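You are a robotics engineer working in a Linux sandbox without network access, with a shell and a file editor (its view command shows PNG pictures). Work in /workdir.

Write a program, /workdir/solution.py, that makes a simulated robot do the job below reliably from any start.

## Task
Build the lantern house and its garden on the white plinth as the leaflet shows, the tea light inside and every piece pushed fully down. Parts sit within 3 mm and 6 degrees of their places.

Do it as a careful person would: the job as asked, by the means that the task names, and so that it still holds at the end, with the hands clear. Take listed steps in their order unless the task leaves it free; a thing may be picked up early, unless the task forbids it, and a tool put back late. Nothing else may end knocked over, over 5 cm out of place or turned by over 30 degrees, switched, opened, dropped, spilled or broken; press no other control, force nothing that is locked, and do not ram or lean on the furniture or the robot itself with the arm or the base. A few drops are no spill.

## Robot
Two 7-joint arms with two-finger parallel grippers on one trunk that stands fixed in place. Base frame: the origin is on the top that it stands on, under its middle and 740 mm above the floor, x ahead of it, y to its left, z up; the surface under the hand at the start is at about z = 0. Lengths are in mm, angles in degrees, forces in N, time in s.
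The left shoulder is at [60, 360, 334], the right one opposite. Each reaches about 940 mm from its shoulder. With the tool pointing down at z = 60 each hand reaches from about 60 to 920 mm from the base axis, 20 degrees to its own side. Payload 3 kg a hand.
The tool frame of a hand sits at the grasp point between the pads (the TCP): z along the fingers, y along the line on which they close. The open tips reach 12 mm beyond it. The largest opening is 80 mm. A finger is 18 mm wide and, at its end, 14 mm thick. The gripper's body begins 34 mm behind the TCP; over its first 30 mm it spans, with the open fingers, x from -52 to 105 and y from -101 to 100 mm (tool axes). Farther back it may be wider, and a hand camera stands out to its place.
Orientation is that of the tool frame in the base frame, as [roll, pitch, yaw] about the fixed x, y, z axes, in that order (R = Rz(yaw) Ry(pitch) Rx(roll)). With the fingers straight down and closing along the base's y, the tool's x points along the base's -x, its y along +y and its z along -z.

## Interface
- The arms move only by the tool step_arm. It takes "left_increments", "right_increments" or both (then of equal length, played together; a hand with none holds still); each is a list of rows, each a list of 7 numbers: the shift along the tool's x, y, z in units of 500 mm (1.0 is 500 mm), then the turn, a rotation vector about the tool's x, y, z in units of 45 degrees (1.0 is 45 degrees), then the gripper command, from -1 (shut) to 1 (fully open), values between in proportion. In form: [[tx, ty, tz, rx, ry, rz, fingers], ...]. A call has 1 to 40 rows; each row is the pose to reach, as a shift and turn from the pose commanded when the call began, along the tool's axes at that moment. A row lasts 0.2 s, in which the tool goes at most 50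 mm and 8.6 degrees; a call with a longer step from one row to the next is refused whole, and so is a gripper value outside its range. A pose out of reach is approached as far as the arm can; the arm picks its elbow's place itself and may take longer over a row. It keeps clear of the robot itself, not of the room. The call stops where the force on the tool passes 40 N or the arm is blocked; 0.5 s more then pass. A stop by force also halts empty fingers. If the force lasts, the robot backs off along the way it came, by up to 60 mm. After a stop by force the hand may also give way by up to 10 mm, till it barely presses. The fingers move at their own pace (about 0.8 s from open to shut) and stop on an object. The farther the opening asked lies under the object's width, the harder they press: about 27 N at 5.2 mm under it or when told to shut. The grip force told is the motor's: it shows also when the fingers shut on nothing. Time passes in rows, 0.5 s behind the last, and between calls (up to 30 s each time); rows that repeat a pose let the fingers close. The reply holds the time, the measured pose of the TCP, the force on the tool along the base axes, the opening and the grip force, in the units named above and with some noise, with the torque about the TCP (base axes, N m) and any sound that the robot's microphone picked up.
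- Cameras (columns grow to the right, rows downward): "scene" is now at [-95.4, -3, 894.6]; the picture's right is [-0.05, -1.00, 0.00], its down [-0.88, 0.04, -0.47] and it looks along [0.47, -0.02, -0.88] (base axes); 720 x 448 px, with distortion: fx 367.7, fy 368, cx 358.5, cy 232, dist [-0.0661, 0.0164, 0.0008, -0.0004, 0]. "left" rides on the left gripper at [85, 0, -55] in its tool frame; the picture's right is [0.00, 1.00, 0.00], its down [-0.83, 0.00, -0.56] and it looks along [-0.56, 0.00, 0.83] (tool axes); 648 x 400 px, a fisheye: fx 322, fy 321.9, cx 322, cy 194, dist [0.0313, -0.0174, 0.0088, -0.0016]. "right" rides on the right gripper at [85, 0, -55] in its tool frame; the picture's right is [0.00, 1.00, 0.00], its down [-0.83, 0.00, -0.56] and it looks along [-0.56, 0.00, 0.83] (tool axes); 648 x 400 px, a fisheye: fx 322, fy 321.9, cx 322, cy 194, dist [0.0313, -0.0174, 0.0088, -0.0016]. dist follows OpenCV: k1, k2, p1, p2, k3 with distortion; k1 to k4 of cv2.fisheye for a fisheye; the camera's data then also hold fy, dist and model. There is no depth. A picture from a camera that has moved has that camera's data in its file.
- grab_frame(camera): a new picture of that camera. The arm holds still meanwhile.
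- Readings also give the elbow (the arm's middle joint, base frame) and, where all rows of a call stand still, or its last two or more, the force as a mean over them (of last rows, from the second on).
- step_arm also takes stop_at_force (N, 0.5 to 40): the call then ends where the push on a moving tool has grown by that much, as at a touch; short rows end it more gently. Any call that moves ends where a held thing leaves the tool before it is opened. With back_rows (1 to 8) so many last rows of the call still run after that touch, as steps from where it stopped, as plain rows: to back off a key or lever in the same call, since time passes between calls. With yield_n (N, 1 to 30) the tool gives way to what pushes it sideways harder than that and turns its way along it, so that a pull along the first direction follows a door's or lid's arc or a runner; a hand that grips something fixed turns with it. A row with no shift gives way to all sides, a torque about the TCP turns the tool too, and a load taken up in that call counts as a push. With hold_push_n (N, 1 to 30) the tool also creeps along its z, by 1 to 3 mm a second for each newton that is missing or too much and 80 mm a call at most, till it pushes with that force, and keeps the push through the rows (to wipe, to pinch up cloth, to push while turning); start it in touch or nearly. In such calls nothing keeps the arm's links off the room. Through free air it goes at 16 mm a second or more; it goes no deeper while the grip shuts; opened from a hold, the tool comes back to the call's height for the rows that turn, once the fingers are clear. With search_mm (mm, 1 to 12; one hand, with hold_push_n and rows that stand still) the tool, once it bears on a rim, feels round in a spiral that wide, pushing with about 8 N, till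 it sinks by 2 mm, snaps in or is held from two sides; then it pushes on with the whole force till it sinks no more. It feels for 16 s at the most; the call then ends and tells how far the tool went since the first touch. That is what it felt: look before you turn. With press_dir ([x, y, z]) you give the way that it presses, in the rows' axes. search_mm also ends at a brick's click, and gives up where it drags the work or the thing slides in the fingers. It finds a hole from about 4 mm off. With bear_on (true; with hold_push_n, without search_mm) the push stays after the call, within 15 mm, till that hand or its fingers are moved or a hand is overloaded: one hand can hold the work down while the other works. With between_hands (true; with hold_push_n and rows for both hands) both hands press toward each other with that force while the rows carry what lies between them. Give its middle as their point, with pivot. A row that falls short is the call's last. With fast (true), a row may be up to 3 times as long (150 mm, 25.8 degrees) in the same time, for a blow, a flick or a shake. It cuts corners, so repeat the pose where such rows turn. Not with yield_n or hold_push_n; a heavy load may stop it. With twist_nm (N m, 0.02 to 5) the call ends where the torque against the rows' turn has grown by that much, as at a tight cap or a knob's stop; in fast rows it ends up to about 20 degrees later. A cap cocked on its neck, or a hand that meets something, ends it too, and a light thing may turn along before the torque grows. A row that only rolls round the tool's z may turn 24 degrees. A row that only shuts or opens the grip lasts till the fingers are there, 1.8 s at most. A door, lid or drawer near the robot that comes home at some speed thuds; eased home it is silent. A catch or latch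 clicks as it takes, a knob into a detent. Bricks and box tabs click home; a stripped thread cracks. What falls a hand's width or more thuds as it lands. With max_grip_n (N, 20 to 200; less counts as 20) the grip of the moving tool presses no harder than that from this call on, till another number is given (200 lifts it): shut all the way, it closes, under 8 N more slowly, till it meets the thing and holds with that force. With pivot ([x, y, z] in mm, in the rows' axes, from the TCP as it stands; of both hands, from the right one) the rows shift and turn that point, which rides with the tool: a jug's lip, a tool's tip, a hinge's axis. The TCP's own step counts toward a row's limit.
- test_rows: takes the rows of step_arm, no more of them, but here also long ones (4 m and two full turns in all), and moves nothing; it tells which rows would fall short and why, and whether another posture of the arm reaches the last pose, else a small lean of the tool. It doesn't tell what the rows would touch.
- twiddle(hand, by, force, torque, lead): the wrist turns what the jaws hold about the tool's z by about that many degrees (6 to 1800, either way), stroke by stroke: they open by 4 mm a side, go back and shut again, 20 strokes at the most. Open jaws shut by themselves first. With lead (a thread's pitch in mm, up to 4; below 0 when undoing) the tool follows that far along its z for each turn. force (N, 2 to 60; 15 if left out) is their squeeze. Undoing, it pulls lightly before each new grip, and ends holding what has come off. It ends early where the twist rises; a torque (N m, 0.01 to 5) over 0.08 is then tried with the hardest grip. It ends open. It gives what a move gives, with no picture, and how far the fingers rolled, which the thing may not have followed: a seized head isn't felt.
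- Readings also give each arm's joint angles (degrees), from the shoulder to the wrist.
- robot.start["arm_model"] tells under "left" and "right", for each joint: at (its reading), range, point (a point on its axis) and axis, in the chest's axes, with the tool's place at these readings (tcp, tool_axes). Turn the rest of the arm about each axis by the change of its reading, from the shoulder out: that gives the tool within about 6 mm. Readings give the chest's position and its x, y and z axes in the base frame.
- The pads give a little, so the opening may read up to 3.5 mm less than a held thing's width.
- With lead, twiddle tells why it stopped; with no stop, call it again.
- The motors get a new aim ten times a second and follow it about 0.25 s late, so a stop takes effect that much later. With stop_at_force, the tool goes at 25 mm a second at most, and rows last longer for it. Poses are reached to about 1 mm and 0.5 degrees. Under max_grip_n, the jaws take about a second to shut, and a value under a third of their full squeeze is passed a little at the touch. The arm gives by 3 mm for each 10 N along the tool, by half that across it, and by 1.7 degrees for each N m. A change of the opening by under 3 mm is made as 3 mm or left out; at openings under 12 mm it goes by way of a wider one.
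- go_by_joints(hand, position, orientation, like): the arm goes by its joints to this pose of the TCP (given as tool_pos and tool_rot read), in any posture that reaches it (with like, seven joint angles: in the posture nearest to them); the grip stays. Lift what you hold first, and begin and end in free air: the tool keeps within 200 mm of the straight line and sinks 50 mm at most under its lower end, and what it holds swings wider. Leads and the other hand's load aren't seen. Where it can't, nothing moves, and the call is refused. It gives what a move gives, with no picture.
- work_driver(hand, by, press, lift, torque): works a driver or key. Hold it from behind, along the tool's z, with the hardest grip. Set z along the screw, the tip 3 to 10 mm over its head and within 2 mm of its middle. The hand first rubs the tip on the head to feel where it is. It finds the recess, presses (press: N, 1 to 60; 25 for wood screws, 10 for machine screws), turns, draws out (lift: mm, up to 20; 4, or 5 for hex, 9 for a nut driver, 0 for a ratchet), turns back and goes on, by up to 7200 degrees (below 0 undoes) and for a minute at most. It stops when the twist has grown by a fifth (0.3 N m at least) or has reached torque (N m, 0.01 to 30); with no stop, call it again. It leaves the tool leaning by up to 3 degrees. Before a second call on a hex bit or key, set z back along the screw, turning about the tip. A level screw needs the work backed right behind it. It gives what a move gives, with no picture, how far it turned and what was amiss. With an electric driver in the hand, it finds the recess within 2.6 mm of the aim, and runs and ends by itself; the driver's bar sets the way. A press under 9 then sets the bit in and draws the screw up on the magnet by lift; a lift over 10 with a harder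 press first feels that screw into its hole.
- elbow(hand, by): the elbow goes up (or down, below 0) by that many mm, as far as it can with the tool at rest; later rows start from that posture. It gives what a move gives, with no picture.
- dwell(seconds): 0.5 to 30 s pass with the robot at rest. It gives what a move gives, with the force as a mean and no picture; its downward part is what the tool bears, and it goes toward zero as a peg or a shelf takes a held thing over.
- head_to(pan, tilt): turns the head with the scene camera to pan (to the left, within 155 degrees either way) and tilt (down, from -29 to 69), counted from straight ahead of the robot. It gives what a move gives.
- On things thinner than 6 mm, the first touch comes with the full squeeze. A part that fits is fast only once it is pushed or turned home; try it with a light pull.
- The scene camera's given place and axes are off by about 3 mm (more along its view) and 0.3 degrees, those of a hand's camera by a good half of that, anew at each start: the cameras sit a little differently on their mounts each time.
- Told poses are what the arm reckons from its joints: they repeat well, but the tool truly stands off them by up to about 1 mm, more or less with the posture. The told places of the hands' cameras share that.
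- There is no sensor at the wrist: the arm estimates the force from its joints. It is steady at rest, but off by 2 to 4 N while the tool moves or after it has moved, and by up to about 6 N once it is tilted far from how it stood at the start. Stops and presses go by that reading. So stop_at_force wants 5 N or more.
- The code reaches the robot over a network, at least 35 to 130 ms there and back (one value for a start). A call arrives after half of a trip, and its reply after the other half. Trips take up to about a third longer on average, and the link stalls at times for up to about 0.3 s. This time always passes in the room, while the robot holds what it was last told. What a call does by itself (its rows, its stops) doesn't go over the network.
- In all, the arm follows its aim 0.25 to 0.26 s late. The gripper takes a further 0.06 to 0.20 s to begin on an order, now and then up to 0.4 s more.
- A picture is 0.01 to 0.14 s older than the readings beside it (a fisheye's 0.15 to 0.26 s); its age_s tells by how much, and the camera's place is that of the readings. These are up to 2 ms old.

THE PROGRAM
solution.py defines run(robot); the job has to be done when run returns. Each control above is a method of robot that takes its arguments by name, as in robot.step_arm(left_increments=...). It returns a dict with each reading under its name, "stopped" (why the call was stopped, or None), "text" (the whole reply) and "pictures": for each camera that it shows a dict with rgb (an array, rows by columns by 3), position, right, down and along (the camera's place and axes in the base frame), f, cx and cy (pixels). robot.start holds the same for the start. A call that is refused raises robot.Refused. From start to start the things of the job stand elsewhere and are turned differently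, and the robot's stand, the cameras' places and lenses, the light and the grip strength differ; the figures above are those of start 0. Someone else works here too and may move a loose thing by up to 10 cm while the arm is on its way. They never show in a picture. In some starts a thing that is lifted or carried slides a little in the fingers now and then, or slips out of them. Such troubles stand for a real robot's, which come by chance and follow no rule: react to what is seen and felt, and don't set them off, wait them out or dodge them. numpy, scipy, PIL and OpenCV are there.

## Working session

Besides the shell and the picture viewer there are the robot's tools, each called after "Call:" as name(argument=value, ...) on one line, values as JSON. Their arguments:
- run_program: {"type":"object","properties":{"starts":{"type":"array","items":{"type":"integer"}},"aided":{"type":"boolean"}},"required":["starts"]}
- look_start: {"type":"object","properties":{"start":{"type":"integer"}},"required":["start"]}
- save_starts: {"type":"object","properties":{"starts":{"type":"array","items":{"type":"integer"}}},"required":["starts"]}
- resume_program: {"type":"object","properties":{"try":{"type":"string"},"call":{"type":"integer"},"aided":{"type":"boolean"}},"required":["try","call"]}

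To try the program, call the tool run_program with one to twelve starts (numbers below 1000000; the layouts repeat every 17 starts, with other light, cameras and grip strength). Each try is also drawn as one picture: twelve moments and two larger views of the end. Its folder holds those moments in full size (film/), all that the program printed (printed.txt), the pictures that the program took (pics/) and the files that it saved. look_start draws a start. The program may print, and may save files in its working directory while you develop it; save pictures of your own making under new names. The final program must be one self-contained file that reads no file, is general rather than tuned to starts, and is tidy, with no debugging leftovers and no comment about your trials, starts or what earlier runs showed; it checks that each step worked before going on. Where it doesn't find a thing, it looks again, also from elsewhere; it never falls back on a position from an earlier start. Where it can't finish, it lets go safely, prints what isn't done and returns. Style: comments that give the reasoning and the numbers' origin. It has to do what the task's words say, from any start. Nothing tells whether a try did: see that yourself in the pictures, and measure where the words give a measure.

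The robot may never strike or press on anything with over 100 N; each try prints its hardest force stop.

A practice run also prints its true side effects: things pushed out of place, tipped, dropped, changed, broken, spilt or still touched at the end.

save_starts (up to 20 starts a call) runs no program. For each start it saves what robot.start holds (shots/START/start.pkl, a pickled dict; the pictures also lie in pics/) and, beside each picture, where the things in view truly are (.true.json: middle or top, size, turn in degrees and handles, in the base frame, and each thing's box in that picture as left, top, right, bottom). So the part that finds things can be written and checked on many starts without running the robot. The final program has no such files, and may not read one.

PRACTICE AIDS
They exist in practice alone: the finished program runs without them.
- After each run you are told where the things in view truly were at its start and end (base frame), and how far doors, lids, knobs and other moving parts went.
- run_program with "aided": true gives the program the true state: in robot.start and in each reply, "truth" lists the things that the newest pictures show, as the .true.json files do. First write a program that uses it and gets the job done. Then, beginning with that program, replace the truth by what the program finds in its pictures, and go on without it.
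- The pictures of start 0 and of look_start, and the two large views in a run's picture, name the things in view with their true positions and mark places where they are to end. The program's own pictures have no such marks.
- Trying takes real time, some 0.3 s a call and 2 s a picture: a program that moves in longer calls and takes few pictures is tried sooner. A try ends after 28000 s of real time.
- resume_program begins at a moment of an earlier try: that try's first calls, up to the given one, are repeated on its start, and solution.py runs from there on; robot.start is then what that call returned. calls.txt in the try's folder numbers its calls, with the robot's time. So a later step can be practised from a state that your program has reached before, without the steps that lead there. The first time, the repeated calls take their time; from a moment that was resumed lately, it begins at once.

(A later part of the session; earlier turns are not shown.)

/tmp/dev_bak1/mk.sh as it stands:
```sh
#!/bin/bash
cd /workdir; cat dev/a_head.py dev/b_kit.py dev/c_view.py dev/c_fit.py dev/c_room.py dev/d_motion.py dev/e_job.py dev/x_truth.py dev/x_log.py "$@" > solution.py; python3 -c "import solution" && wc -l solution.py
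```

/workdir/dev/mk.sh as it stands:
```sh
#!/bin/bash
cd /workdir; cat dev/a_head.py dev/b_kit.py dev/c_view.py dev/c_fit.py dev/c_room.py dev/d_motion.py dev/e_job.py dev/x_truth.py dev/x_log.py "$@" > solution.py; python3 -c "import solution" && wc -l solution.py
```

```bash
cd /workdir; sed -n 1,330p dev/e_job.py
```

```text
# ---------------------------------------------------------------------------
# Planning: which arm takes a part, with which grip, and how it sets it in
# ---------------------------------------------------------------------------

STANDOFF = 55  # the hand camera has all of a part in sight from this far before the grip
HOVER = 30     # a part is measured this far above where it could first touch
LET_GO = 10    # how much wider than a part the fingers open to leave it
PASSING = 20   # the cost of passing a part to the other hand; an easy way costs about 2, a very tight one 10


@dataclass
class Way:
    """A straight run of one hand through some poses, and the posture that it begins in."""
    cost: float = np.inf
    posture: np.ndarray = None
    goals: list = None
    arm: Arm = None
    hold: np.ndarray = None  # the part's pose in the tool frame at the last pose
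    width: float = 0.0
    opening: float = 0.0


def cheapest(ways):
    return min(ways, key=lambda way: way.cost, default=Way())


def tightness(points, opening, tools):
    """A cost for how near the hand comes to the points or the table in these poses."""
    boxes = hand_boxes(opening)
    boxes[:2, 1, 2] -= 3  # the ends of the tips may go right down to what a flat part lies on
    gap = min(box_gap(boxes, np.vstack(apply(inverse(tools), points))),
              apply(np.array(tools), box_points(boxes, 300))[..., 2].min())
    return np.inf if gap < 1.5 else max(0, 7 - gap) / 2


def roomy_grips(room, part):
    """(cost, grip, opening) for each grip that there is room for round the part, the best first."""
    points, found = room.fine_points(part, part.centre, 260), []
    for grip in itertools.chain(*map(part.kind.twin_grips, part.kind.grips)):
        tool = part.pose @ grip.tool
        if lean(tool @ DOWN) < 65:
            passed = [tool @ pose(z=-back) for back in (0, 15, 30, STANDOFF)] + [raised(tool, 20), raised(tool, 45)]
            # 10 mm a side forgive any error of measurement; 4 mm still do where there is no room.
            tight, opening = min((tightness(points, opening, passed) + cost, opening)
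                                 for cost, opening in enumerate([min(grip.width + 20, 80), grip.width + 8]))
            if tight < np.inf:
                found.append((tight + grip.cost + lean(tool @ DOWN) / 30, grip, opening))
    return sorted(found, key=lambda entry: entry[0])


def way_to_take(arm, part, cost, grip, opening):
    tool = part.pose @ grip.tool
    with arm.supposing(width=opening):
        goals = arm.way_in([tool @ pose(z=-STANDOFF), tool])
        strain, posture = arm.best_posture(goals)
    return Way(cost + strain, posture, goals, arm, inverse(grip.tool), grip.width, opening)


def way_to_seat(arm, part, hold, width, seat):
    """The way to set a part into its seat. Pushed from the side or off its middle, it would swing in the fingers."""
    ways, seat = [], arm.room.plinth.pose @ seat
    slant, lever = lean(hold @ DOWN), norm(inverse(hold)[:2, 3])
    if slant > (75 if lever < 12 else 55):
        return Way()
    points = arm.room.fine_points(part, seat[:3, 3], 260)
    for twin in part.kind.twins():
        tool = seat @ twin @ inverse(hold)
        tight = tightness(points, width + LET_GO, [raised(tool, height) for height in (0, 20, 45)])
        if tight < np.inf:
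            with arm.supposing(load=part, hold=hold, width=width):
                goals = arm.way_in([raised(tool, part.kind.entry + HOVER), tool])
                cost, posture = arm.best_posture(goals)
            ways.append(Way(cost + tight + slant / 8 + lever / 10, posture, goals, arm, hold @ inverse(twin), width))
    return cheapest(ways)


def seating_grips(arm, part, seat):
    """(cost, grip) for each grip with which this arm can set the part into its seat."""
    with arm.other.supposing(posture=arm.other.parked, load=None):
        costs = [way_to_seat(arm, part, inverse(grip.tool), grip.width, seat).cost for grip in part.kind.grips]
    return [(cost + grip.cost, twin) for cost, grip in zip(costs, part.kind.grips) if cost < np.inf
            for twin in part.kind.twin_grips(grip)]


def ways_to_pass(giver, part, hold, width, wanted):
    """The giver's way to a meeting in free air, and the taker's way there to one of the wanted grips."""
    room, best, choices = giver.room, (Way(), Way()), []
    giver_hand = box_points(np.vstack([hand_boxes(width), hand_boxes(width + LET_GO)[:4]]), 6)
    for cost, grip in wanted:
        taken = hold @ grip.tool  # the taker's tool in the giver's frame
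        passed = [taken @ pose(z=-back) for back in (0, 25, STANDOFF)] + [raised(taken, 25), raised(taken, STANDOFF)]
        gap = box_gap(hand_boxes(grip.width + 20), np.vstack(apply(inverse(passed), giver_hand)))
        if gap > 3:
            choices.append((cost + max(0, 12 - gap) / 2, grip, taken[:3, 2]))
    # Best low and over bare table, where a part that slips does no harm.
    places = np.array(list(itertools.product((250, 320, 390), (-160, -80, 0, 80, 160), (170, 230, 300))), float)
    dislikes = places[:, 2] / 100 - np.minimum(cKDTree(room.points()[:, :2]).query(places[:, :2])[0], 60) / 40
    for cost, grip, toward in sorted(choices, key=lambda choice: choice[0])[:4]:
        # Both hands slant down alike toward the meeting, each from its own side.
        meeting = frame([0, 0, 0], toward - [0, 0, 1], -toward - [-0.01, 0, 1])
        level = frame([0, 0, 0], np.array([0, giver.side, 0]), [0, 0, 1])
        for i in RANDOM.permutation(len(places))[:24]:
            if cost + dislikes[i] + 7 < best[1].cost:
                yaw, roll = RANDOM.normal(size=2) * 25
                tool = pose(*places[i], yaw=yaw) @ level @ pose(yaw=roll) @ inverse(meeting)
                best = min(best, meet(giver, part, hold, width, tool, grip, cost + dislikes[i]), key=lambda ways: ways[1].cost)
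    return best


def meet(giver, part, hold, width, tool, grip, cost):
    taker, goal, opening = giver.other, tool @ hold @ grip.tool, grip.width + 20
    with giver.supposing(load=part, hold=hold, width=width), taker.supposing(posture=taker.parked, width=opening):
        given = Way(*giver.best_posture([tool, tool @ pose(z=-STANDOFF)], 25), [tool], giver)
        if given.cost == np.inf or taker.hand_gap(goal[None], taker.obstacles(False))[0] < 25:
            return Way(), Way()
        with giver.supposing(posture=given.posture):
            goals = [goal @ pose(z=-STANDOFF - 50), goal @ pose(z=-STANDOFF), goal]
            taking, posture = taker.best_posture(goals, 15)
    return given, Way(cost + given.cost + taking, posture, goals, taker, inverse(grip.tool), grip.width, opening)


def plan_pick(arms, part, seat):
    """The best way to take a part: to seat it, else to pass it on, else at least to lay it down elsewhere."""
    best, takes = Way(), []
    for choice, arm in itertools.product(roomy_grips(arms[0].room, part), arms):
        if choice[0] + 2 < best.cost:
            with arm.other.supposing(posture=arm.other.parked):
                way = way_to_take(arm, part, *choice)
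                if way.cost + 1 < best.cost:
                    takes.append(way)
                    onward = way_to_seat(arm, part, way.hold, way.width, seat)
                    best = cheapest([best, replace(way, cost=way.cost + onward.cost)])
    takes = sorted((way for way in takes if way.cost + PASSING < best.cost), key=lambda way: way.cost)[:12]
    wanted = {arm: seating_grips(arm.other, part, seat) for arm in {way.arm for way in takes}}
    for way in takes:
        if way.cost + PASSING < best.cost:
            onward = ways_to_pass(way.arm, part, way.hold, way.width, wanted[way.arm])[1]
            best = cheapest([best, replace(way, cost=way.cost + PASSING + min(onward.cost - 10, 30))])
    return best


def plan_shove(arms, part):
    """A way for the shut fingers to push a part by its edge toward where there is more room."""
    room, own = arms[0].room, apply(part.pose, part.shape.dense)
    points = room.fine_points(part, part.centre, 320)
    standing = cKDTree(np.vstack([MAST, points[points[:, 2] > own[:, 2].min() + 3]]))
    choices, best = [], Way()
    for bearing in np.arange(0, 360, 20) + 20 * RANDOM.random():
        ahead = pose(yaw=bearing)[:3, 0]
        gaps = standing.query(own + np.arange(0, 61, 5)[:, None, None] * ahead)[0]
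        # It may slide along what it touches now, but not run into anything more.
        touching = (gaps < 3).sum(1)
        last = np.argmax(np.r_[touching > 1.3 * touching[0] + 3, True]) - 1
        if last >= 3 and room.on_table(own + (5 * last + 50) * ahead).all():
            choices.append((np.mean(300 / (gaps[last] + 10)), bearing, 5 * last))
    for (cost, bearing, length), _ in itertools.product(sorted(choices)[:8], range(25)):
        aside = RANDOM.normal() * part.shape.radius / 4
        lane = pose(*part.centre[:2], yaw=bearing) @ pose(y=aside)
        local = apply(inverse(lane), own)
        rear = local[np.argsort(local[:, 0] + 100 * np.maximum(np.abs(local[:, 1]) - 6, 0))[:15]]
        # The shut tips end 12 mm past the TCP and reach up to 19 mm to its side.
        tool = lane @ pose(rear[0, 0] - 23, 0, rear[:, 2].min() + 14, 0, RANDOM.normal() * 8, RANDOM.random() * 360) @ DOWN
        passed = [raised(tool, HOVER)] + [pose(*lane[:3, 0] * (length + 10) * share) @ tool for share in (0, 0.5, 1)]
        cost += (abs(aside) / 10 + tightness(points, 0, [raised(tool, -3) for tool in passed])
                 + tightness(own, 0, passed[:2]))
        for arm in arms:
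            if cost + 2 < best.cost:
                with arm.supposing(width=0), arm.other.supposing(posture=arm.other.parked):
                    goals = arm.way_in(passed)
                    strain, posture = arm.best_posture(goals)
                best = cheapest([best, Way(cost + strain, posture, goals, arm)])
    return best


# ---------------------------------------------------------------------------
# Looking
# ---------------------------------------------------------------------------

# The pads fix a part's place across them and its turn against them; it can slide and swing between them.
IN_HAND = (4, 0.6, 4, 1.5, 6, 1.5)
# A hand camera makes out a part up to about 150 mm from where it aims, so these spots cover the table.
SPOTS = [(x, y, 30.0) for x, y in ((200, 300), (420, -300), (420, 300), (200, -300), (400, 0), (180, 0),
                                   (560, -430), (560, 430), (330, -560), (330, 560))]


class Eyes:
    def __init__(self, robot, room, arms):
        self.robot, self.room, self.arms = robot, room, arms
        self.cameras = {name: Camera(name, picture) for name, picture in robot.start["pictures"].items()}

    def look(self, *names):
        """Views of these cameras. The wait lets the arms settle and outlasts a picture's age."""
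        self.arms[0].call(self.robot.dwell, seconds=0.5)
        views = []
        for name in names:
            picture = self.robot.grab_frame(camera=name)["pictures"][name]
            robot = [shape for arm in self.arms for shape in arm.shapes(picture["position"], arm.name == name)]
            views.append(View(self.cameras[name], picture, robot + [(MAST_SHAPE, np.eye(4))]))
        return views

    def aim(self, arm, points, ranges, slopes, dislike, thing=None):
        """Brings a hand camera to where it has the points in sight; dislike rates the direction toward it."""
        middle, other = points.mean(0), arm.other
        points = points[::len(points) // 14 + 1]
        screens = cKDTree(np.vstack([self.room.fine_points(thing, middle, 450),
                                     apply(other.tool, box_points(hand_boxes(other.width), 6))]))
        choices = []
        for distance, slope, bearing in itertools.product(ranges, slopes, range(0, 360, 20)):
            toward = pose(pitch=-slope, yaw=bearing)[:3, 0]
            eye = middle + distance * toward
            sight = points[:, None] + unit(eye - points)[:, None] * np.arange(9, distance - 60, 6)[:, None]
            hidden = np.isfinite(screens.query(sight, distance_upper_bound=4.5)[0]).any(1).mean()
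            cost = (dislike(toward) + 6 * hidden + distance / 100 + abs(slope - slopes[0]) / 20
                    + norm(eye[:2] - arm.chain.point[0, :2]) / 500)
            # With the picture upside down the hand is upright, and above the line of sight.
            choices.append((cost, frame(eye, -toward, np.cross(toward, [0, 0, 1])) @ inverse(arm.mount)))
        choices.sort(key=lambda choice: choice[0])
        gaps, ways = arm.hand_gap(np.array([tool for _, tool in choices]), arm.obstacles()), [Way()] * 2
        for (cost, tool), gap in zip(choices, gaps):
            if gap > 30 and cost + 0.6 < ways[1].cost:
                strain, posture = arm.best_posture([tool], 28)
                ways = sorted(ways + [Way(cost + strain / 2, posture)], key=lambda way: way.cost)
        for way in ways[:4]:
            with contextlib.suppress(Trouble):
                if way.cost < np.inf:
                    arm.travel(way.posture)
                    return True
        return False

    def views_round(self, arm, points, count, ranges, slopes, dislike=lambda toward: 0, thing=None):
        """Views of the points from up to so many sides."""
        views = []
        arm.other.park()
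        for _ in range(count):
            taken = [unit((view.eye - points.mean(0))[:2]) for view in views]
            if self.aim(arm, points, ranges, slopes,
                        lambda toward: dislike(toward) + sum(4 * max(0, unit(toward[:2]) @ old) for old in taken), thing):
                views += self.look(arm.name)
        return views

    def close_views(self, points, *how, **more):
        """Such views by the empty hand that is best placed for them."""
        for arm in sorted(self.arms, key=lambda arm: -arm.side * points[:, 1].mean()):
            views = [] if arm.load else self.views_round(arm, points, *how, **more)
            if views:
                return views
        return []

    def overview(self):
        for arm in self.arms:
            arm.park()
        return self.look("scene")

    def survey(self):
        """Clears the scene camera's view, finds everything and calibrates the cameras."""
        room = self.room
        for arm in self.arms:
            arm.move(raised(arm.tool, max(0, 370 - arm.tool[2, 3])))
        for arm in self.arms:
            arm.travel(arm.parked)
        self.arms[0].call(self.robot.head_to, pan=0, tilt=63)
        scene = self.look("scene")
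        room.find_table(*scene)
        for base in [base for base in room.bases if not room.remeasure(base, scene, anywhere=True)]:
            self.find(base)
        room.floor = 120.0  # the loose parts are not known yet, but none is taller
        self.calibrate(scene)
        loose = [part for part in room.parts if part.base is None]
        for part in [part for part in loose if not room.remeasure(part, scene, anywhere=True)]:
            with contextlib.suppress(Trouble):  # it is sought again when its turn comes
                self.find(part)
        room.floor = 0.0

    def calibrate(self, views):
        """The plinth, seen from all round, tells how each camera sits on its mount."""
        room, plinth = self.room, self.room.plinth
        for arm in self.arms:
            views = views + self.views_round(arm, plinth.points, 3, (270, 310), (56, 66), thing=plinth)
        doubts = {camera: camera.doubt for camera in self.cameras.values()}
        doubts.update({view: np.array([0.5, 0.5, 0.5, 0.05, 0.05, 0.05]) for view in views})
        room.remeasure(plinth, views)
        for _ in range(2):
            adjust(room.backdrops(views, [plinth]), {plinth: (plinth.pose, ON_TABLE)}, doubts)
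        if not judge(plinth, room.backdrops(views, [plinth])).good:
            for camera in self.cameras.values():
                camera.correction = np.eye(4)
            raise Trouble("the views of the plinth do not agree")
        for camera in self.cameras.values():
            camera.doubt = np.array([1, 1, 1, 0.1, 0.1, 0.1]) * (0.8 if camera.fisheye else 2)
        for base in room.bases[1:]:
            room.remeasure(base, views[:1])

    def refresh(self):
        """Checks from above that all is where it was, and follows up what is not."""
        room, scene = self.room, self.overview()
        for base in room.bases:
            if base.pose is None or not (room.stays(base, scene) or room.remeasure(base, scene, anywhere=True)):
                self.find(base)
        for part in [part for part in room.known(room.bases) if not part.held and not room.stays(part, scene)]:
            with contextlib.suppress(Trouble):
                self.examine(part)

    def inspect(self):
        """Checks from all round that the parts on the plinth still sit in their places."""
        plinth = self.room.plinth
        views = self.close_views(spot(plinth.pose, [0, 0, 50])[None], 4, (290, 330, 370), (42, 52, 62))
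        for part in self.room.riders(plinth):
            if views and self.room.sits(part, views) is False:
                self.examine(part)

    def examine(self, part):
        """Measures a part from close by, and seeks it if it is gone. Gives the views that show it."""
        if part.base is not None:
            normal = part.pose[:3, 1]
            for count in (1, 3):
                views = self.close_views(part.points, count, (200, 250, 300), (50, 38, 62),
                                         lambda toward: -3 * abs(toward @ normal), part)
                sits = self.room.sits(part, views) if views else None
                if sits or (sits is None and count > 1):
                    return views
            part.base = None
        return (part.pose is not None and self.track(part)) or self.find(part)

    def track(self, thing):
        """Close views of a thing, moved on till it lies where they aim; none if it is not in sight."""
        ranges = np.add((170, 220, 270), thing.shape.radius)
        for _ in range(3):
            aim, views = thing.centre, self.close_views(thing.points, 2, ranges, (44, 56, 68), thing=thing)
```

```bash
cd /workdir; sed -n 330,640p dev/e_job.py
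```

```text
            aim, views = thing.centre, self.close_views(thing.points, 2, ranges, (44, 56, 68), thing=thing)
            if not views or self.room.locate(thing, views, anywhere=True).edges < 0.45:
                break
            if norm(thing.centre - aim) < 50 and self.room.remeasure(thing, views):
                return views
        return []

    def find(self, thing):
        """Seeks a thing where the scene camera suspects it, then with a hand camera all over the table."""
        room, floor = self.room, self.room.floor
        spots = sorted(SPOTS, key=lambda place: 0 if thing.pose is None else norm(place - thing.centre))
        room.floor = max(floor, 70)  # lying about unseen, a part may be as tall as that
        try:
            for place in [None, *spots]:
                thing.pose = None
                views = self.close_views(np.array([place]), 2, (330, 420), (62, 74)) if place else self.overview()
                if views and room.locate(thing, views, anywhere=True).edges > 0.35:
                    views = self.track(thing)
                    if views:
                        return views
        finally:
            room.floor = floor
        thing.pose = None
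        room.carry_riders(thing)
        raise Trouble(f"the {thing.name} is not to be seen")

    def measure_hold(self, arm, views, also=()):
        """Finds how the part lies in the fingers now, since it may have slid. Other things are fitted along."""
        part, results = arm.load, []
        backdrops = self.room.backdrops(views, [part, *also])
        patches, behind = Patches([(part.shape, np.eye(4))], 450), [backdrop.with_things(also) for backdrop in backdrops]
        for spread in (0, 1, 2.5):
            part.pose = arm.tool @ arm.hold
            if spread:
                part.pose = climb(patches, behind, part.pose, arm.tool, np.multiply(spread, (3, 0, 3, 0, 6, 0)))
            loose = {part: (arm.tool, IN_HAND), **{thing: (thing.pose, ON_TABLE) for thing in also}}
            results.append((fit(backdrops, loose)[part], part.pose))
            if results[-1][0].edges > 0.8:
                break
        verdict, part.pose = max(results, key=lambda result: result[0].merit)
        self.verdict = verdict  # DEV
        if not verdict.good:
            raise Trouble(f"the {part.name} is not to be made out in the fingers")
        arm.hold = inverse(arm.tool) @ part.pose


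# ---------------------------------------------------------------------------
# The job
# ---------------------------------------------------------------------------

class Job:
    def __init__(self, robot):
        self.robot, self.room = robot, Room()
        left, right = self.arms = [Arm(robot, name, self.room) for name in ("left", "right")]
        left.other, right.other = right, left
        self.eyes = Eyes(robot, self.room, self.arms)

    def open_steps(self):
        seated = self.room.riders(self.room.plinth)
        return [(kind, seat) for kind, seat in STEPS if not any(part.place is seat for part in seated)]

    def persist(self, action, tries):
        for remaining in reversed(range(tries)):
            try:
                return action()
            except (Trouble, self.robot.Refused) as trouble:
                if not remaining:
                    raise
                print(f"Trying again, as {trouble}.")

    def build(self):
        self.persist(self.eyes.survey, 3)
        for _ in range(len(STEPS) + 5):  # a part that is knocked out of its seat takes a further step
            self.persist(self.step, 12)
            if not self.open_steps():
                self.persist(self.eyes.inspect, 2)
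            if not self.open_steps():
                return
        raise Trouble("the parts do not stay in their places")

    def step(self):
        """Brings the next part into its seat, from whatever state the last try has left."""
        for arm in self.arms:
            if arm.load is not None and not arm.grips():
                self.follow_fall(arm)
        self.eyes.refresh()
        kind, seat = self.open_steps()[0]
        arm = next((arm for arm in self.arms if arm.load is not None), None) or self.pick(kind, seat)
        if arm.load.kind is not kind:
            self.set_down(arm)
            raise Trouble(f"the {kind.name} has to go in first")
        way = way_to_seat(arm, arm.load, arm.hold, arm.grip_width, seat)
        if way.cost > PASSING + 2:
            arm = self.pass_on(arm, seat)
            way = way_to_seat(arm, arm.load, arm.hold, arm.grip_width, seat)
        self.put_in(way, seat)

    def follow_fall(self, arm):
        """Finds a part that has slipped out, beginning under the hand, and checks what it may have hit."""
        part = arm.forget_load()
        part.pose = self.room.settled(part, part.pose[None], at_rest=True)[0]
        near_house = norm(part.centre - self.room.plinth.centre) < 220
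        arm.fingers(80 if arm.tool[2, 3] > 220 else 20)
        arm.rise()
        self.eyes.examine(part)
        if near_house:
            self.eyes.inspect()

    def pick(self, kind, seat):
        parts = [part for part in self.room.parts if part.kind is kind and part.base is not self.room.plinth]
        # One that has left its holder comes first, as it may lie in the way.
        for part in sorted(parts, key=lambda part: part.base is not None):
            views = self.eyes.examine(part)
            way = plan_pick(self.arms, part, seat)
            if way.cost < np.inf:
                break
        else:
            if part.base is None:
                self.shove(part)
            raise Trouble(f"there was no room to grip the {kind.name}")
        arm, planned = way.arm, part.pose
        arm.other.park()
        self.approach(way)
        # Someone may have moved it while the arm was on its way.
        last = self.eyes.look(arm.name)
        (self.room.sits if part.base else self.room.remeasure)(part, views + last)
        verdict = judge(part, self.room.backdrops(last, [part]))
        self.last = verdict  # DEV
        if verdict.edges < 0.35 or kind.apart(planned, part.pose)[0] > 5:
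            arm.line(way.goals[0], 15)
            raise Trouble(f"the {part.name} has moved")
        self.take(way, part)
        arm.line(raised(arm.tool, 20), 5)
        arm.rise()
        arm.check_grip()
        return arm

    def shove(self, part):
        """Pushes a part gently out of a tight spot."""
        way = plan_shove(self.arms, part)
        if way.cost < np.inf:
            arm, (above, start, _, end) = way.arm, way.goals[-4:]
            arm.other.park()
            arm.fingers(0)
            arm.travel(way.posture)
            arm.move(above, 15)
            arm.line(start, 4, stop_at_force=5)
            if apart(arm.tool, start)[0] < 3:
                arm.line(raised(end, arm.tool[2, 3] - start[2, 3]), 4, stop_at_force=5)
                arm.line(pose(*3 * unit(start[:3, 3] - end[:3, 3])) @ arm.tool)
            arm.line(raised(arm.tool, HOVER), 8)

    def approach(self, way):
        """Goes to a way's last pose but one."""
        if way.cost == np.inf:
            raise Trouble("there is no free way for the hand")
        if way.opening:
            way.arm.fingers(way.opening)
        way.arm.travel(way.posture)
        way.arm.move(way.goals[-2], 15)

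    def take(self, way, part):
        arm, goal = way.arm, part.pose @ inverse(way.hold)
        start = arm.tool
        arm.move(goal @ pose(z=-35), 15)
        arm.line(goal, 5, stop_at_force=8)
        miss = between(goal, arm.tool)
        if norm(miss[:3]) > 3:
            arm.line(start, 10)
            raise Trouble(f"the fingers met something on their way to the {part.name}")
        arm.fingers(0)
        part.base, arm.grip_width = None, way.width
        if not arm.grips():
            arm.fingers(way.opening)
            arm.line(start, 10)
            raise Trouble(f"the fingers missed the {part.name}")
        # Closing centres the part and squares it to the pads.
        arm.load, arm.hold, part.held = part, twist(-miss * [1, 0, 1, 0, 1, 0]) @ way.hold, True

    def pass_on(self, giver, seat):
        """Hands the part to the other arm, which takes it so that it fits its seat."""
        part, taker = giver.load, giver.other
        given, taken = ways_to_pass(giver, part, giver.hold, giver.grip_width, seating_grips(taker, part, seat))
        if taken.cost == np.inf:
            self.set_down(giver)
            raise Trouble(f"the {part.name} lay badly in the fingers")
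        giver.travel(given.posture)
        giver.check_grip()
        self.approach(taken)
        views = self.eyes.look(giver.name, taker.name)
        try:
            giver.check_grip()
            self.eyes.measure_hold(giver, views)
            self.take(taken, part)
        except Trouble:
            taker.line(taken.goals[0], 15)
            raise
        giver.load = None
        giver.fingers(giver.width + LET_GO)
        giver.move(giver.tool @ pose(z=-STANDOFF), 10)
        taker.line(taker.tool @ pose(z=-STANDOFF), 15)
        giver.travel(giver.parked)
        taker.check_grip()
        return taker

    def put_in(self, way, seat):
        self.approach(way)
        arm, plinth = way.arm, self.room.plinth
        part, arm.hold = arm.load, way.hold
        arm.check_grip()
        # The hand's own camera sees a plate only edge on, so the other hand's watches it from the side.
        with arm.supposing(claims=list(arm.chain.solve(way.goals[-1], arm.posture[None], 12)[0])):
            watched = self.eyes.aim(arm.other, part.points, (250, 290, 340, 400), (28, 20, 38),
                                    lambda toward: -3 * min(abs(toward @ arm.tool[:3, 1]), 0.7), part)
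        cameras = [arm.other.name, arm.name] if watched else [arm.name]
        for _ in range(3):
            views = self.eyes.look(*cameras)
            arm.check_grip()
            if not self.room.remeasure(plinth, views):
                raise Trouble("the plinth has moved")
            self.eyes.measure_hold(arm, views, [plinth])
            self.room.carry_riders(plinth)
            goal = plinth.pose @ seat @ inverse(arm.hold)
            if apart(goal, way.goals[-1])[0] > 12 or apart(goal, way.goals[-1])[1] > 5:
                raise Trouble(f"the {part.name} has slid in the fingers")
            if self.insert(arm, goal, part.kind.entry):
                break
            arm.line(raised(arm.tool, way.goals[-2][2, 3] - arm.tool[2, 3]), 8)
        else:
            raise Trouble(f"the {part.name} does not go in")
        arm.forget_load()
        part.base, part.place = plinth, seat
        arm.fingers(arm.width + LET_GO)
        arm.line(raised(arm.tool, STANDOFF), 8)
        if not self.room.sits(part, self.eyes.look(*cameras)):
            arm.rise()
            self.eyes.examine(part)
        arm.other.park()
        if part.base is None:
            raise Trouble(f"the {part.name} does not sit in its place")

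    def insert(self, arm, goal, entry):
        """Lowers the part and pushes it home; tells whether it went all the way down."""
        down, searched = (-goal[2, :3]).tolist(), False

        def height():
            return arm.tool[2, 3] - goal[2, 3]

        arm.move(raised(goal, entry + 15), 10)
        arm.move(raised(goal, entry + 3), 4)
        arm.line(goal, 4, stop_at_force=6)
        while height() > 2.5:
            # The plinth slides from about 5 N on, so the part is coaxed in with no more than that.
            before = height()
            arm.follow([arm.tool] * 8, hold_push_n=5, press_dir=down)
            if height() < before - 1:
                arm.line(raised(arm.tool, -max(height(), 0)), 4, stop_at_force=6)
            elif searched:
                return False
            else:
                searched = True
                arm.follow([arm.tool] * 3, hold_push_n=10, search_mm=3, press_dir=down)
            arm.check_grip()
        arm.follow([arm.tool] * 8, hold_push_n=12, press_dir=down)
        home = height() < 2.5
        arm.line(raised(arm.tool, 2.5), 1)  # takes most of the push off; the arm has given by 3.6 mm under it
        return home

    def set_down(self, arm):
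        """Lays the part on an open spot of the table and lets go of it."""
        room, part = self.room, arm.load
        spots = GROUND[::10, ::10].reshape(-1, 3)
        spots = spots[np.all([room.on_table(spots + [x, y, 0]) for x, y in oblong(0, 0, 240, 240)], 0)]
        space = np.minimum(cKDTree(room.points()[:, :2]).query(spots[:, :2])[0], 120)
        low, best = apply(DOWN, arm.outline())[:, 2].min(), Way()
        for cost, x, y in sorted(zip(norm(spots - arm.tool[:3, 3], axis=1) / 100 + (120 - space) / 8, *spots.T[:2]))[:150]:
            if cost + 1 < best.cost:
                goal = pose(x, y, -low, yaw=RANDOM.normal() * 60) @ DOWN
                goals = arm.way_in([raised(goal, HOVER), goal])
                strain, posture = arm.best_posture(goals)
                cost += strain + tightness(room.fine_points(part, goal[:3, 3], 260), 80, [raised(goal, 3)])
                best = cheapest([best, Way(cost, posture, goals, arm)])
        self.approach(best)
        arm.line(raised(best.goals[-1], -5), 5, stop_at_force=5)
        arm.forget_load()
        arm.fingers(arm.width + 30)
        arm.line(raised(arm.tool, STANDOFF), 8)

    def stand_back(self):
        """Lets go of whatever is held and takes the hands clear."""
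        for arm in sorted(self.arms, key=lambda arm: arm.load is not None):
            with contextlib.suppress(Trouble, self.robot.Refused):
                if arm.load is not None and arm.grips():
                    arm.rise()
                    self.set_down(arm)
                arm.park()


def run(robot):
    job = Job(robot)
    try:
        job.build()
        report = "The lantern house and its garden are built."
    except (Trouble, robot.Refused) as trouble:
        report = f"Stopped, as {trouble}. Not done: {', '.join(kind.name for kind, _ in job.open_steps())}."
    job.stand_back()
    print(report)
```

```bash
cd /workdir; cat dev/x_log.py dev/x_resume.py dev/x_truth.py dev/off.py dev/sub.py
```

```text
# ---- development logging (not part of the final program)
import sys, pickle, time, traceback, functools
np.set_printoptions(precision=1, suppress=True, linewidth=200)
def vs(v): return f'[s{v.seen:.2f} c{v.colour:.2f} g{v.gain:.2f} e{v.edges:.2f}]'
class Spy:
    def __init__(s, robot): s.r, s.n, s.start, s.Refused, s.truth = robot, 0, robot.start, robot.Refused, []
    def __getattr__(s, name):
        def f(**k):
            s.n += 1
            try: rep = getattr(s.r, name)(**k)
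            except s.r.Refused as e: print(f'    #{s.n} REFUSED {name}: {e}'); raise
            if name == 'grab_frame':
                new = rep.get('truth') or []
                s.truth = new + [t for t in s.truth if t['name'] not in {x['name'] for x in new}]
            else:
                ex = [l[:110] for l in rep['text'].split('\n') if l and not l.startswith(('left_', 'right_', 'chest', 'head', 'time', 'stops so')) and 'joints allow' not in l]
                if ex and name != 'dwell' or any('sound' in l or 'heard' in l for l in ex): print(f'    #{s.n} {name}', ex)
            return rep
        return f
def terr(t, truth):
    c = [x for x in true_poses(truth or []) if x[0] is t.kind]
    if t.pose is None or not c: return ''
    mid = spot(t.pose, [96, 0, 133]) if t.kind is LEAFLET else mid_of(t)
    k, T, tilt, cen = min(c, key=lambda x: norm(x[3] - mid))
    per = 360 / t.kind.turns; dy = (heading(t.pose) - heading(T) + per / 2) % per - per / 2
    return f'TRUE d {mid - cen} tilt {tilt}' + (f' dyaw {dy:.1f}' if tilt < 30 and per > 40 else '')
def where(t): return 'lost' if t.pose is None else f'{t.centre} yaw {heading(t.pose):.0f} lean {lean(t.pose):.0f}'
def state(job):
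    things = job.room.bases + job.room.parts; ix = lambda t: None if t is None else things.index(t)
    return dict(things=[(t.pose, ix(t.base), t.place, t.held) for t in things], wall=job.room.wall, table=np.packbits(job.room.table), floor=job.room.floor,
                cams={k: (c.correction, c.doubt, c.gains) for k, c in job.eyes.cameras.items()},
                arms=[(ix(a.load), a.hold, a.grip_width, a.opening, a.mount) for a in job.arms], reply={k: v for k, v in job.arms[0].reply.items() if k not in ('pictures', 'truth')})
def restore(job, s):
    things = job.room.bases + job.room.parts
    for t, (p, b, pl, h) in zip(things, s['things']):
        t.pose, t.base, t.place, t.held = p, None if b is None else things[b], pl, h
        if b == 0: t.place = min((st for _, st in STEPS), key=lambda st: np.abs(st - pl).max())
    job.room.wall, job.room.floor = s['wall'], s['floor']; job.room.table = np.unpackbits(s['table']).reshape(job.room.table.shape) > 0
    for k, v in s['cams'].items(): c = job.eyes.cameras[k]; c.correction, c.doubt, c.gains = v
    for a, (l, *v) in zip(job.arms, s['arms']): a.load = None if l is None else things[l]; a.hold, a.grip_width, a.opening, a.mount = v
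def after(cls, name):
    def deco(g):
        f = getattr(cls, name) if cls else globals()[name]
        def w(*a, **k):
            t0 = time.process_time()
            try: r = f(*a, **k)
            except Trouble as e: g(e, time.process_time() - t0, *a, **k); raise
            g(r, time.process_time() - t0, *a, **k); return r
        setattr(cls, name, w) if cls else globals().__setitem__(name, w)
    return deco
J = []
def instrument(save=True):
    @after(Job, '__init__')
    def _(r, dt, s, robot): J[:] = [s]
    @after(View, '__init__')
    def _(r, dt, s, cam, pic, robot):
        s.n = J[0].robot.n
        if save: pickle.dump(dict(name=cam.name, picture=pic, truth=J[0].robot.truth, state=state(J[0])), open(f'v{s.n:04d}.pkl', 'wb'))
    @after(Room, 'locate')
    def _(r, dt, s, t, views, anywhere=False):
        if anywhere or not r.good or not (t in s.bases or t.base):
            print(f'  locate{"*" * anywhere} {t.name} {[v.n for v in views]} {r.good}', vs(s.results[0][1]) if s.results else '', where(t), terr(t, J[0].robot.truth), np.array([x[0] for x in s.results[:3]]), f'{dt:.1f}s')
    @after(Eyes, 'calibrate')
    def _(r, dt, s, views): print('  calib', [between(np.eye(4), c.correction) * [1, 1, 1, 10, 10, 10] for c in s.cameras.values()], terr(s.room.plinth, J[0].robot.truth))
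    @after(Eyes, 'aim')
    def _(r, dt, s, arm, *a, **k):
        if r is not True and r is not np.True_ or dt > 4: print('  aim', arm.name, r, f'{dt:.1f}s')
    f0 = Eyes.measure_hold
    def mh(s, arm, views, *a, **k):
        h = arm.hold
        try: f0(s, arm, views, *a, **k)
        finally: print(f'  hold {arm.load.name} {[v.n for v in views]}', vs(s.verdict), between(np.eye(4), inverse(arm.tool) @ arm.load.pose @ inverse(h)), 'w', arm.width, terr(arm.load, J[0].robot.truth))
    Eyes.measure_hold = mh
    @after(None, 'plan_pick')
    def _(r, dt, arms, part, seat): print(f'  plan {r.cost:.1f}', r.arm and (r.arm.name, r.width, r.opening, round(lean(r.hold @ DOWN)), len(r.goals)), f'{dt:.1f}s')
    @after(Job, 'take')
    def _(r, dt, s, way, part): print(f'  #{s.robot.n} take w {way.arm.width}', vs(s.last) if isinstance(s.last, Verdict) else '')
    @after(Room, 'sits')
    def _(r, dt, s, part, views): print(f'  {"confirm" if part.base is s.plinth else "locate"} {part.name} {[v.n for v in views]} {r}', vs(s.last[0]), s.last[1], f'{s.last[2]:.1f}', terr(part, J[0].robot.truth))
    @after(Room, 'stays')
    def _(r, dt, s, t, views): r or print(f'  ALARM {t.name} {[v.n for v in views]}', terr(t, J[0].robot.truth))
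    @after(None, 'ways_to_pass')
    def _(r, dt, *a): print(f'  pass {r[1].cost:.1f}', r[1].arm and (r[1].arm.name, r[0].goals[0][:3, 3], r[1].width, round(lean(r[1].hold @ DOWN))), f'{dt:.1f}s')
    @after(None, 'plan_shove')
    def _(r, dt, *a): print(f'  #{J[0].robot.n} shove {r.cost:.1f}', r.arm and (r.arm.name, r.goals[-3][:3, 3], r.goals[-1][:3, 3]), f'{dt:.1f}s')
    @after(Job, 'set_down')
    def _(r, dt, s, arm): print(f'  #{s.robot.n} set down at', arm.tool[:3, 3], r)
    f1, f2, f3 = Job.insert, Arm.follow, Job.step
    def ins(s, arm, goal, *a):
        arm.goal = goal; r = f1(s, arm, goal, *a); arm.goal = None; return r
    def fol(s, goals, **o):
        r = f2(s, goals, **o)
        if getattr(s, 'goal', None) is not None: print(f'      #{s.robot.n}', {k[:6]: v for k, v in o.items() if k != 'press_dir'}, between(s.goal, s.tool), 'f', s.force, 't', s.reply['time'])
        return r
    def stp(s):
        kind = s.open_steps()[0][0]
        print(f'== #{s.robot.n} {kind.name} t={s.arms[0].reply["time"]} cpu={time.process_time():.0f}', flush=True)
        if save: pickle.dump(state(s), open(f's{s.robot.n:04d}.pkl', 'wb'))
        return f3(s)
    Job.insert, Arm.follow, Job.step = ins, fol, stp
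real_run = run
def run(robot):
    out = sys.stdout; sys.stdout = open('log.txt', 'w', buffering=1)
    instrument(); spy = Spy(robot)
    pickle.dump(robot.start, open('start.pkl', 'wb'))
    try: globals().get('experiment', real_run)(spy)
    except Exception: print(traceback.format_exc().strip())
    sys.stdout = out
    lines = open('log.txt').read().split('\n')
    print('\n'.join([l[17:90] for l in lines[:-2] if l.startswith('Trying')][:6] + [l[:120] for l in lines[-2:]]))

def resumed(robot, run, n):
    """A Job in the state saved at call n of a run."""
    import glob
    now, robot.start = robot.start, pickle.load(open(f'/workdir/runs/{run}/start.pkl', 'rb'))
    pickle.dump(robot.start, open('start.pkl', 'wb'))
    job = Job(robot); f = glob.glob(f'/workdir/runs/{run}/[sv]{n:04d}.pkl')[0]; s = pickle.load(open(f, 'rb'))
    restore(job, s.get('state', s)); robot.n = n
    for a in job.arms: a.read(now)
    return job
def finish(job):
    job.eyes.survey = lambda: None
    global Job; C = Job; Job = lambda robot: job
    real_run(job.robot)

TRUE = {'house plinth': (PLINTH, 11, 0), 'battery tea light': (TEA_LIGHT, 19, 0), 'door gable': (DOOR, 54, 0), 'window gable': (WINDOW, 54, 0),
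        'side wall': (WALL, 28, 0), 'dark fir half': (DARK_FIR, 39, 0), 'pale fir half': (PALE_FIR, 40, 0), 'picket fence': (FENCE, 20, 0),
        'house roof': (ROOF, 32.5, 90), 'brick chimney': (CHIMNEY, 22, 90), 'wooden snowman': (SNOWMAN, 34, 0)}
def true_poses(truth):
    out = []
    for t in truth:
        if t['name'] == 'parts board': k, h, y = BOARDS[0 if t['centre'][1] > 0 else 1][0], 10, 90
        elif 'leaflet' in t['name']:
            out.append((LEAFLET, pose(*t['centre'][:2], 0, yaw=t['yaw'] + 90) @ pose(-96), 0, np.array(t['centre']))); continue
        elif t['name'] in TRUE: k, h, y = TRUE[t['name']]
        else: continue
        out.append((k, pose(*t['centre'], yaw=t['yaw'] + y) @ pose(z=-h), t['tilt'], np.array(t['centre'])))
    return out
def mid_of(t):
    h = [h for k, h, _ in TRUE.values() if k is t.kind]
    return spot(t.pose, [0, 0, h[0]]) if h else t.centre
# offline helpers (dev only)
import pickle, sys, glob, time, os
sys.path.insert(0, '/workdir/dev')
from vis import tile
np.set_printoptions(precision=2, suppress=True, linewidth=200)
class FakeRobot:
    def __init__(s, start): s.start = start
def setup(n):
    start = pickle.load(open(f'/workdir/shots/{n}/start.pkl', 'rb'))
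    room = Room(); L, R = Arm(FakeRobot(start), 'left', room), Arm(FakeRobot(start), 'right', room); L.other, R.other = R, L
    return room, (L, R), {k: Camera(k, p) for k, p in start['pictures'].items()}
def getview(f, arms, cams):
    r = pickle.load(open(f, 'rb')); (nm, p), = r['pictures'].items()
    for a in arms: a.read(r['last'])
    v = View(cams[nm], p, [s for a in arms for s in a.shapes(p['position'], a.name == nm)]); v.truth = r.get('truth'); return v
def overlay(v, room, things=None, scale=1, box=None):
    things = room.known() if things is None else [t for t in things if t.pose is not None]
    im = cv2.resize(np.clip(255 * (v.rgb / 255) ** 0.8, 0, 255).astype(np.uint8)[..., ::-1], None, fx=scale, fy=scale, interpolation=cv2.INTER_CUBIC)
    d = Drawing(v, room, room.known())
    for t in things:
        e = Edges(t, d, 2)
        for p, o, c in zip(e.pixel, e.offset, e.clarity):
            q = (p + 0.5) * scale - 0.5
            cv2.circle(im, tuple(np.int32(q.round()).tolist()), 0 if scale < 3 else 1, (0, 255, 0) if c > 0.5 and abs(o) < 1 else (255, 0, 255), -1)
    if box:
        c = (v.project(things[0].centre[None])[0] * scale).astype(int); im = cv2.getRectSubPix(im, (box, box), (float(c[0]), float(c[1])))
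    return im
def terr(t, truth):
    c = [x for x in true_poses(truth) if x[0] is t.kind]
    if t.pose is None or not c: return 'none'
    mid = spot(t.pose, [96, 0, 133]) if t.kind is LEAFLET else mid_of(t)
    k, T, tilt, cen = min(c, key=lambda x: norm(x[3] - mid))
    per = 360 / t.kind.turns; dy = (heading(t.pose) - heading(T) + per / 2) % per - per / 2
    return f'd {mid - cen} tilt {lean(t.pose):.1f}/{tilt}' + (f' yaw {dy:.1f}' if tilt < 30 and per > 40 else '')
def vs(v): return f'[s{v.seen:.2f} c{v.colour:.2f} g{v.gain:.2f} e{v.edges:.2f}]'
def calib(n):
    room, arms, cams = setup(n)
    v = getview(f'runs/015_start{n}/scene.pkl', arms, cams)
    v.truth = [t for f in glob.glob(f'runs/015_start{n}/*.pkl') for t in pickle.load(open(f,'rb'))['truth']]
    room.find_table(v)
    for t in room.bases[:3]: room.find(t,[v])
    V=[getview(f, arms, cams) for f in sorted(glob.glob(f'runs/015_start{n}/[lr][345].pkl'))]
    B=[b for b in room.bases[:3] if b.pose is not None]
    for S in (B[:1],B[:1]):
        adjust(room.backdrops(V+[v],S),{P:(P.pose,ON_TABLE) for P in S},{**{c:c.doubt for c in cams.values()},**{w:np.array([.5,.5,.5,.05,.05,.05]) for w in V}})
        for b in B: room.carry_riders(b)
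    for c in cams.values(): c.doubt=c.doubt*0.4
    return room, arms, cams, v, V
PAL=np.array([(128,128,128),(255,255,255),(100,170,220),(255,255,255),(220,180,120),(60,30,0),(140,80,30),(200,0,0),(0,0,255),(255,255,0),(0,90,0),(0,220,0),(255,120,80),(255,0,120),(0,0,0)],np.uint8)[:,::-1]
def closeup(v, room, t, size=320):
    c=v.project(t.centre[None])[0]; r=t.shape.radius*v.camera.focal[0]/norm(t.centre-v.eye)*1.15; k=size/2/r
    M=np.array([[k,0,size/2-k*c[0]],[0,k,size/2-k*c[1]]])
    im=cv2.warpAffine(np.clip(255*(v.rgb/255)**0.7,0,255).astype(np.uint8)[...,::-1],M,(size,size),flags=cv2.INTER_CUBIC)
    d=Drawing(v,room,room.known()); e=Edges(t,d,2)
    for p,o,cl in zip(e.pixel,e.offset,e.clarity):
        cv2.circle(im,tuple(np.int32((M@[*p,1]).round()).tolist()),1,(0,255,0) if cl>.5 and abs(o)<1 else (255,0,255),-1)
    m=v.match.copy(); m[...,:2]=0
    lab=(PAL[m.argmax(-1)]*m.max(-1)[...,None]+(1-m.max(-1)[...,None])*128).astype(np.uint8)
    return im, cv2.warpAffine(lab,M,(size,size),flags=cv2.INTER_NEAREST)

def restore(job, s):
    things = job.room.bases + job.room.parts
    for t, (p, b, pl, h) in zip(things, s['things']):
        t.pose, t.base, t.place, t.held = p, None if b is None else things[b], pl, h
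        if b == 0: t.place = min((st for _, st in STEPS), key=lambda st: np.abs(st - pl).max())
    job.room.wall, job.room.floor = s['wall'], s['floor']; job.room.table = np.unpackbits(s['table']).reshape(job.room.table.shape) > 0
    for k, v in s['cams'].items(): c = job.eyes.cameras[k]; c.correction, c.doubt, c.gains = v
    for a, (l, *v) in zip(job.arms, s['arms']): a.load = None if l is None else things[l]; a.hold, a.grip_width, a.opening, a.mount = v
    for a in job.arms: a.read(s['reply'])
JOBS = {}
def rdir(run): return run if '/' in run else glob.glob(f'/workdir/runs/{run}')[0]
def loadjob(run):
    if run not in JOBS: JOBS[run] = Job(FakeRobot(pickle.load(open(rdir(run) + '/start.pkl', 'rb'))))
    return JOBS[run]
def loadv(run, *ns):
    job = loadjob(run); out = []
    for n in ns:
        r = pickle.load(open(f'{rdir(run)}/v{n:04d}.pkl', 'rb')); restore(job, r['state']); p = r['picture']
        v = View(job.eyes.cameras[r['name']], p, [s for a in job.arms for s in a.shapes(p['position'], a.name == r['name'])] + [(MAST_SHAPE, np.eye(4))])
        v.truth, v.n, v.raw = r['truth'], n, p['rgb']; out.append(v)
    return job, out
def loads(run, n):
    job = loadjob(run); restore(job, pickle.load(open(f'{rdir(run)}/s{n:04d}.pkl', 'rb'))); return job
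def part(job, kind, i=0): return [t for t in job.room.parts if t.kind is kind][i]
def truepose(t, truth):
    c = [x for x in true_poses(truth) if x[0] is t.kind]
    return min(c, key=lambda x: 0 if t.pose is None else norm(x[3] - t.centre))[1]
import re
def samples(name, runs, whats=('locate', 'hold', 'confirm'), per=8):
    out = []
    for run in [r for a in runs for r in sorted(glob.glob('/workdir/runs/' + a))]:
        ns = []
        for line in open(run + '/log.txt'):
            m = re.match(r'  (locate|hold|confirm) ([a-z ]+) \[([\d, ]+)\]', line)
            if m and m[2] == name and m[1] in whats and 'False' not in line: ns += [n for n in eval('[' + m[3] + ']') if n not in ns]
        for n in ns[:per]:
            job, (v,) = loadv(run, n); room = job.room
            if not v.camera.fisheye: continue
            c = [t for t in room.parts if t.name == name and t.base is not room.plinth and t.pose is not None]
            if not c: continue
            t = min(c, key=lambda t: norm(v.project(t.centre[None])[0] - v.camera.middle) - 300 * t.held)
            tr = [x for x in true_poses(v.truth) if x[0] is t.kind and norm(x[3] - t.centre) < 10 and x[2] < 2]
            if not tr: continue
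            u = Thing(t.kind); u.pose = min((tr[0][1] @ w for w in t.kind.twins()), key=lambda p: apart(p, t.pose)[1])
            v.camera = copy.copy(v.camera)
            out.append((u, room.backdrops([v], [t])[0], run[-12:], n))
    return out
def fit_shape(make, p, data, rounds=(3, 2, 1.5, 1.5)):
    names = list(p); x = np.array([p[k] for k in names], float)
    first = [u.pose for u, *_ in data]; st = [np.zeros(6) for _ in data]
    prior = np.diag(np.array([.6, .6, .6, .4, .4, .5]) ** -2.)
    for reach in rounds:
        S = make(**dict(zip(names, x))); tree = cKDTree(S.edge_point); D = []
        for i in range(len(x)):
            for h in (1e-3, -1e-3):
                E = make(**dict(zip(names, x + h * np.eye(len(x))[i]))).edge_point
                if E.shape == S.edge_point.shape and np.abs(E - S.edge_point).max() < .1: break
            D.append((E - S.edge_point) / h)
        D = np.array(D); H, g, keep = np.eye(len(x)) * .5, np.zeros(len(x)), []
        for (u, b, *_), s in zip(data, st):
            u.shape = S; e = Edges(u, b.with_things([u]), reach); m, P, sl = e.misses()
            w = 4 * e.weight * e.clarity / (1 + (m / (reach / 2.5)) ** 2) ** 1.5; w /= 1 + w.sum() / 320
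            c = u.centre; A = np.c_[sl, np.radians(np.cross(P - c, sl))]
            B = ((D[:, tree.query(e.point)[1]] @ u.pose[:3, :3].T) * sl).sum(-1).T
            prior = np.diag(np.array(getattr(u, 'prior', [.6, .6, .6, .4, .4, .5])) ** -2.)
            AA, AB, Am = (A.T * w) @ A + prior, (A.T * w) @ B, (A.T * w) @ m - prior @ s
            H += (B.T * w) @ B - AB.T @ np.linalg.solve(AA, AB); g += (B.T * w) @ m - AB.T @ np.linalg.solve(AA, Am); keep.append((AA, AB, Am))
        d = np.linalg.solve(H, g); x += d
        for (u, *_), s, f, (AA, AB, Am) in zip(data, st, first, keep):
            s += np.linalg.solve(AA, Am - AB @ d); C = pose(*spot(f, S.centre)); u.pose = C @ twist(s) @ inverse(C) @ f
    print(len(data), 'views;', ', '.join(f'{k} {p[k]}->{v:.2f}({s:.2f})' for k, v, s in zip(names, x, np.sqrt(np.diag(inverse(H))))))
    print('  mean offs', np.mean(st, 0), 'rms', np.std(st, 0), 'edges', np.mean([judge(u, [b]).edges for u, b, *_ in data]).round(3))
def show(data, size=400, n=4, file='/tmp/a.png'):
    ims = []
    for u, b, *r in data:
        v = b.view; c = v.project(u.centre[None])[0]; k = size / 2 / (u.shape.radius * v.camera.focal[0] / norm(u.centre - v.eye) * 1.1)
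        M = np.array([[k, 0, size / 2 - k * c[0]], [0, k, size / 2 - k * c[1]]])
        im = cv2.warpAffine(np.clip(255 * (v.rgb / 255) ** 0.7, 0, 255).astype(np.uint8)[..., ::-1], M, (size, size), flags=cv2.INTER_CUBIC)
        e = Edges(u, b.with_things([u]), 2)
        for q, o, cl in zip(e.pixel, e.offset, e.clarity): cv2.circle(im, tuple(np.int32((M @ [*q, 1]).round()).tolist()), 1, (0, 255, 0) if cl > .5 and abs(o) < 1 else (255, 0, 255), -1)
        cv2.putText(im, ' '.join(map(str, r)), (4, 14), 0, .45, (0, 255, 255), 1); ims.append(im)
    cv2.imwrite(file, tile(ims, n))
def sub(f,*pairs):
    s=open('/workdir/dev/'+f).read()
    for a,b in pairs:
        assert a in s,(f,a); s=s.replace(a,b)
    open('/workdir/dev/'+f,'w').write(s)
def cut(f,start,end,new):
    s=open('/workdir/dev/'+f).read(); a=s.index(start); b=s.index(end,a) if end else len(s)
    open('/workdir/dev/'+f,'w').write(s[:a]+new+s[b:])
```

```bash
cd /workdir; dev/mk.sh; df -h . | tail -1; du -sh runs
```

```text
2112 solution.py
/dev/vda        252G  3.5G   78G   5% /
2.1G	runs
```

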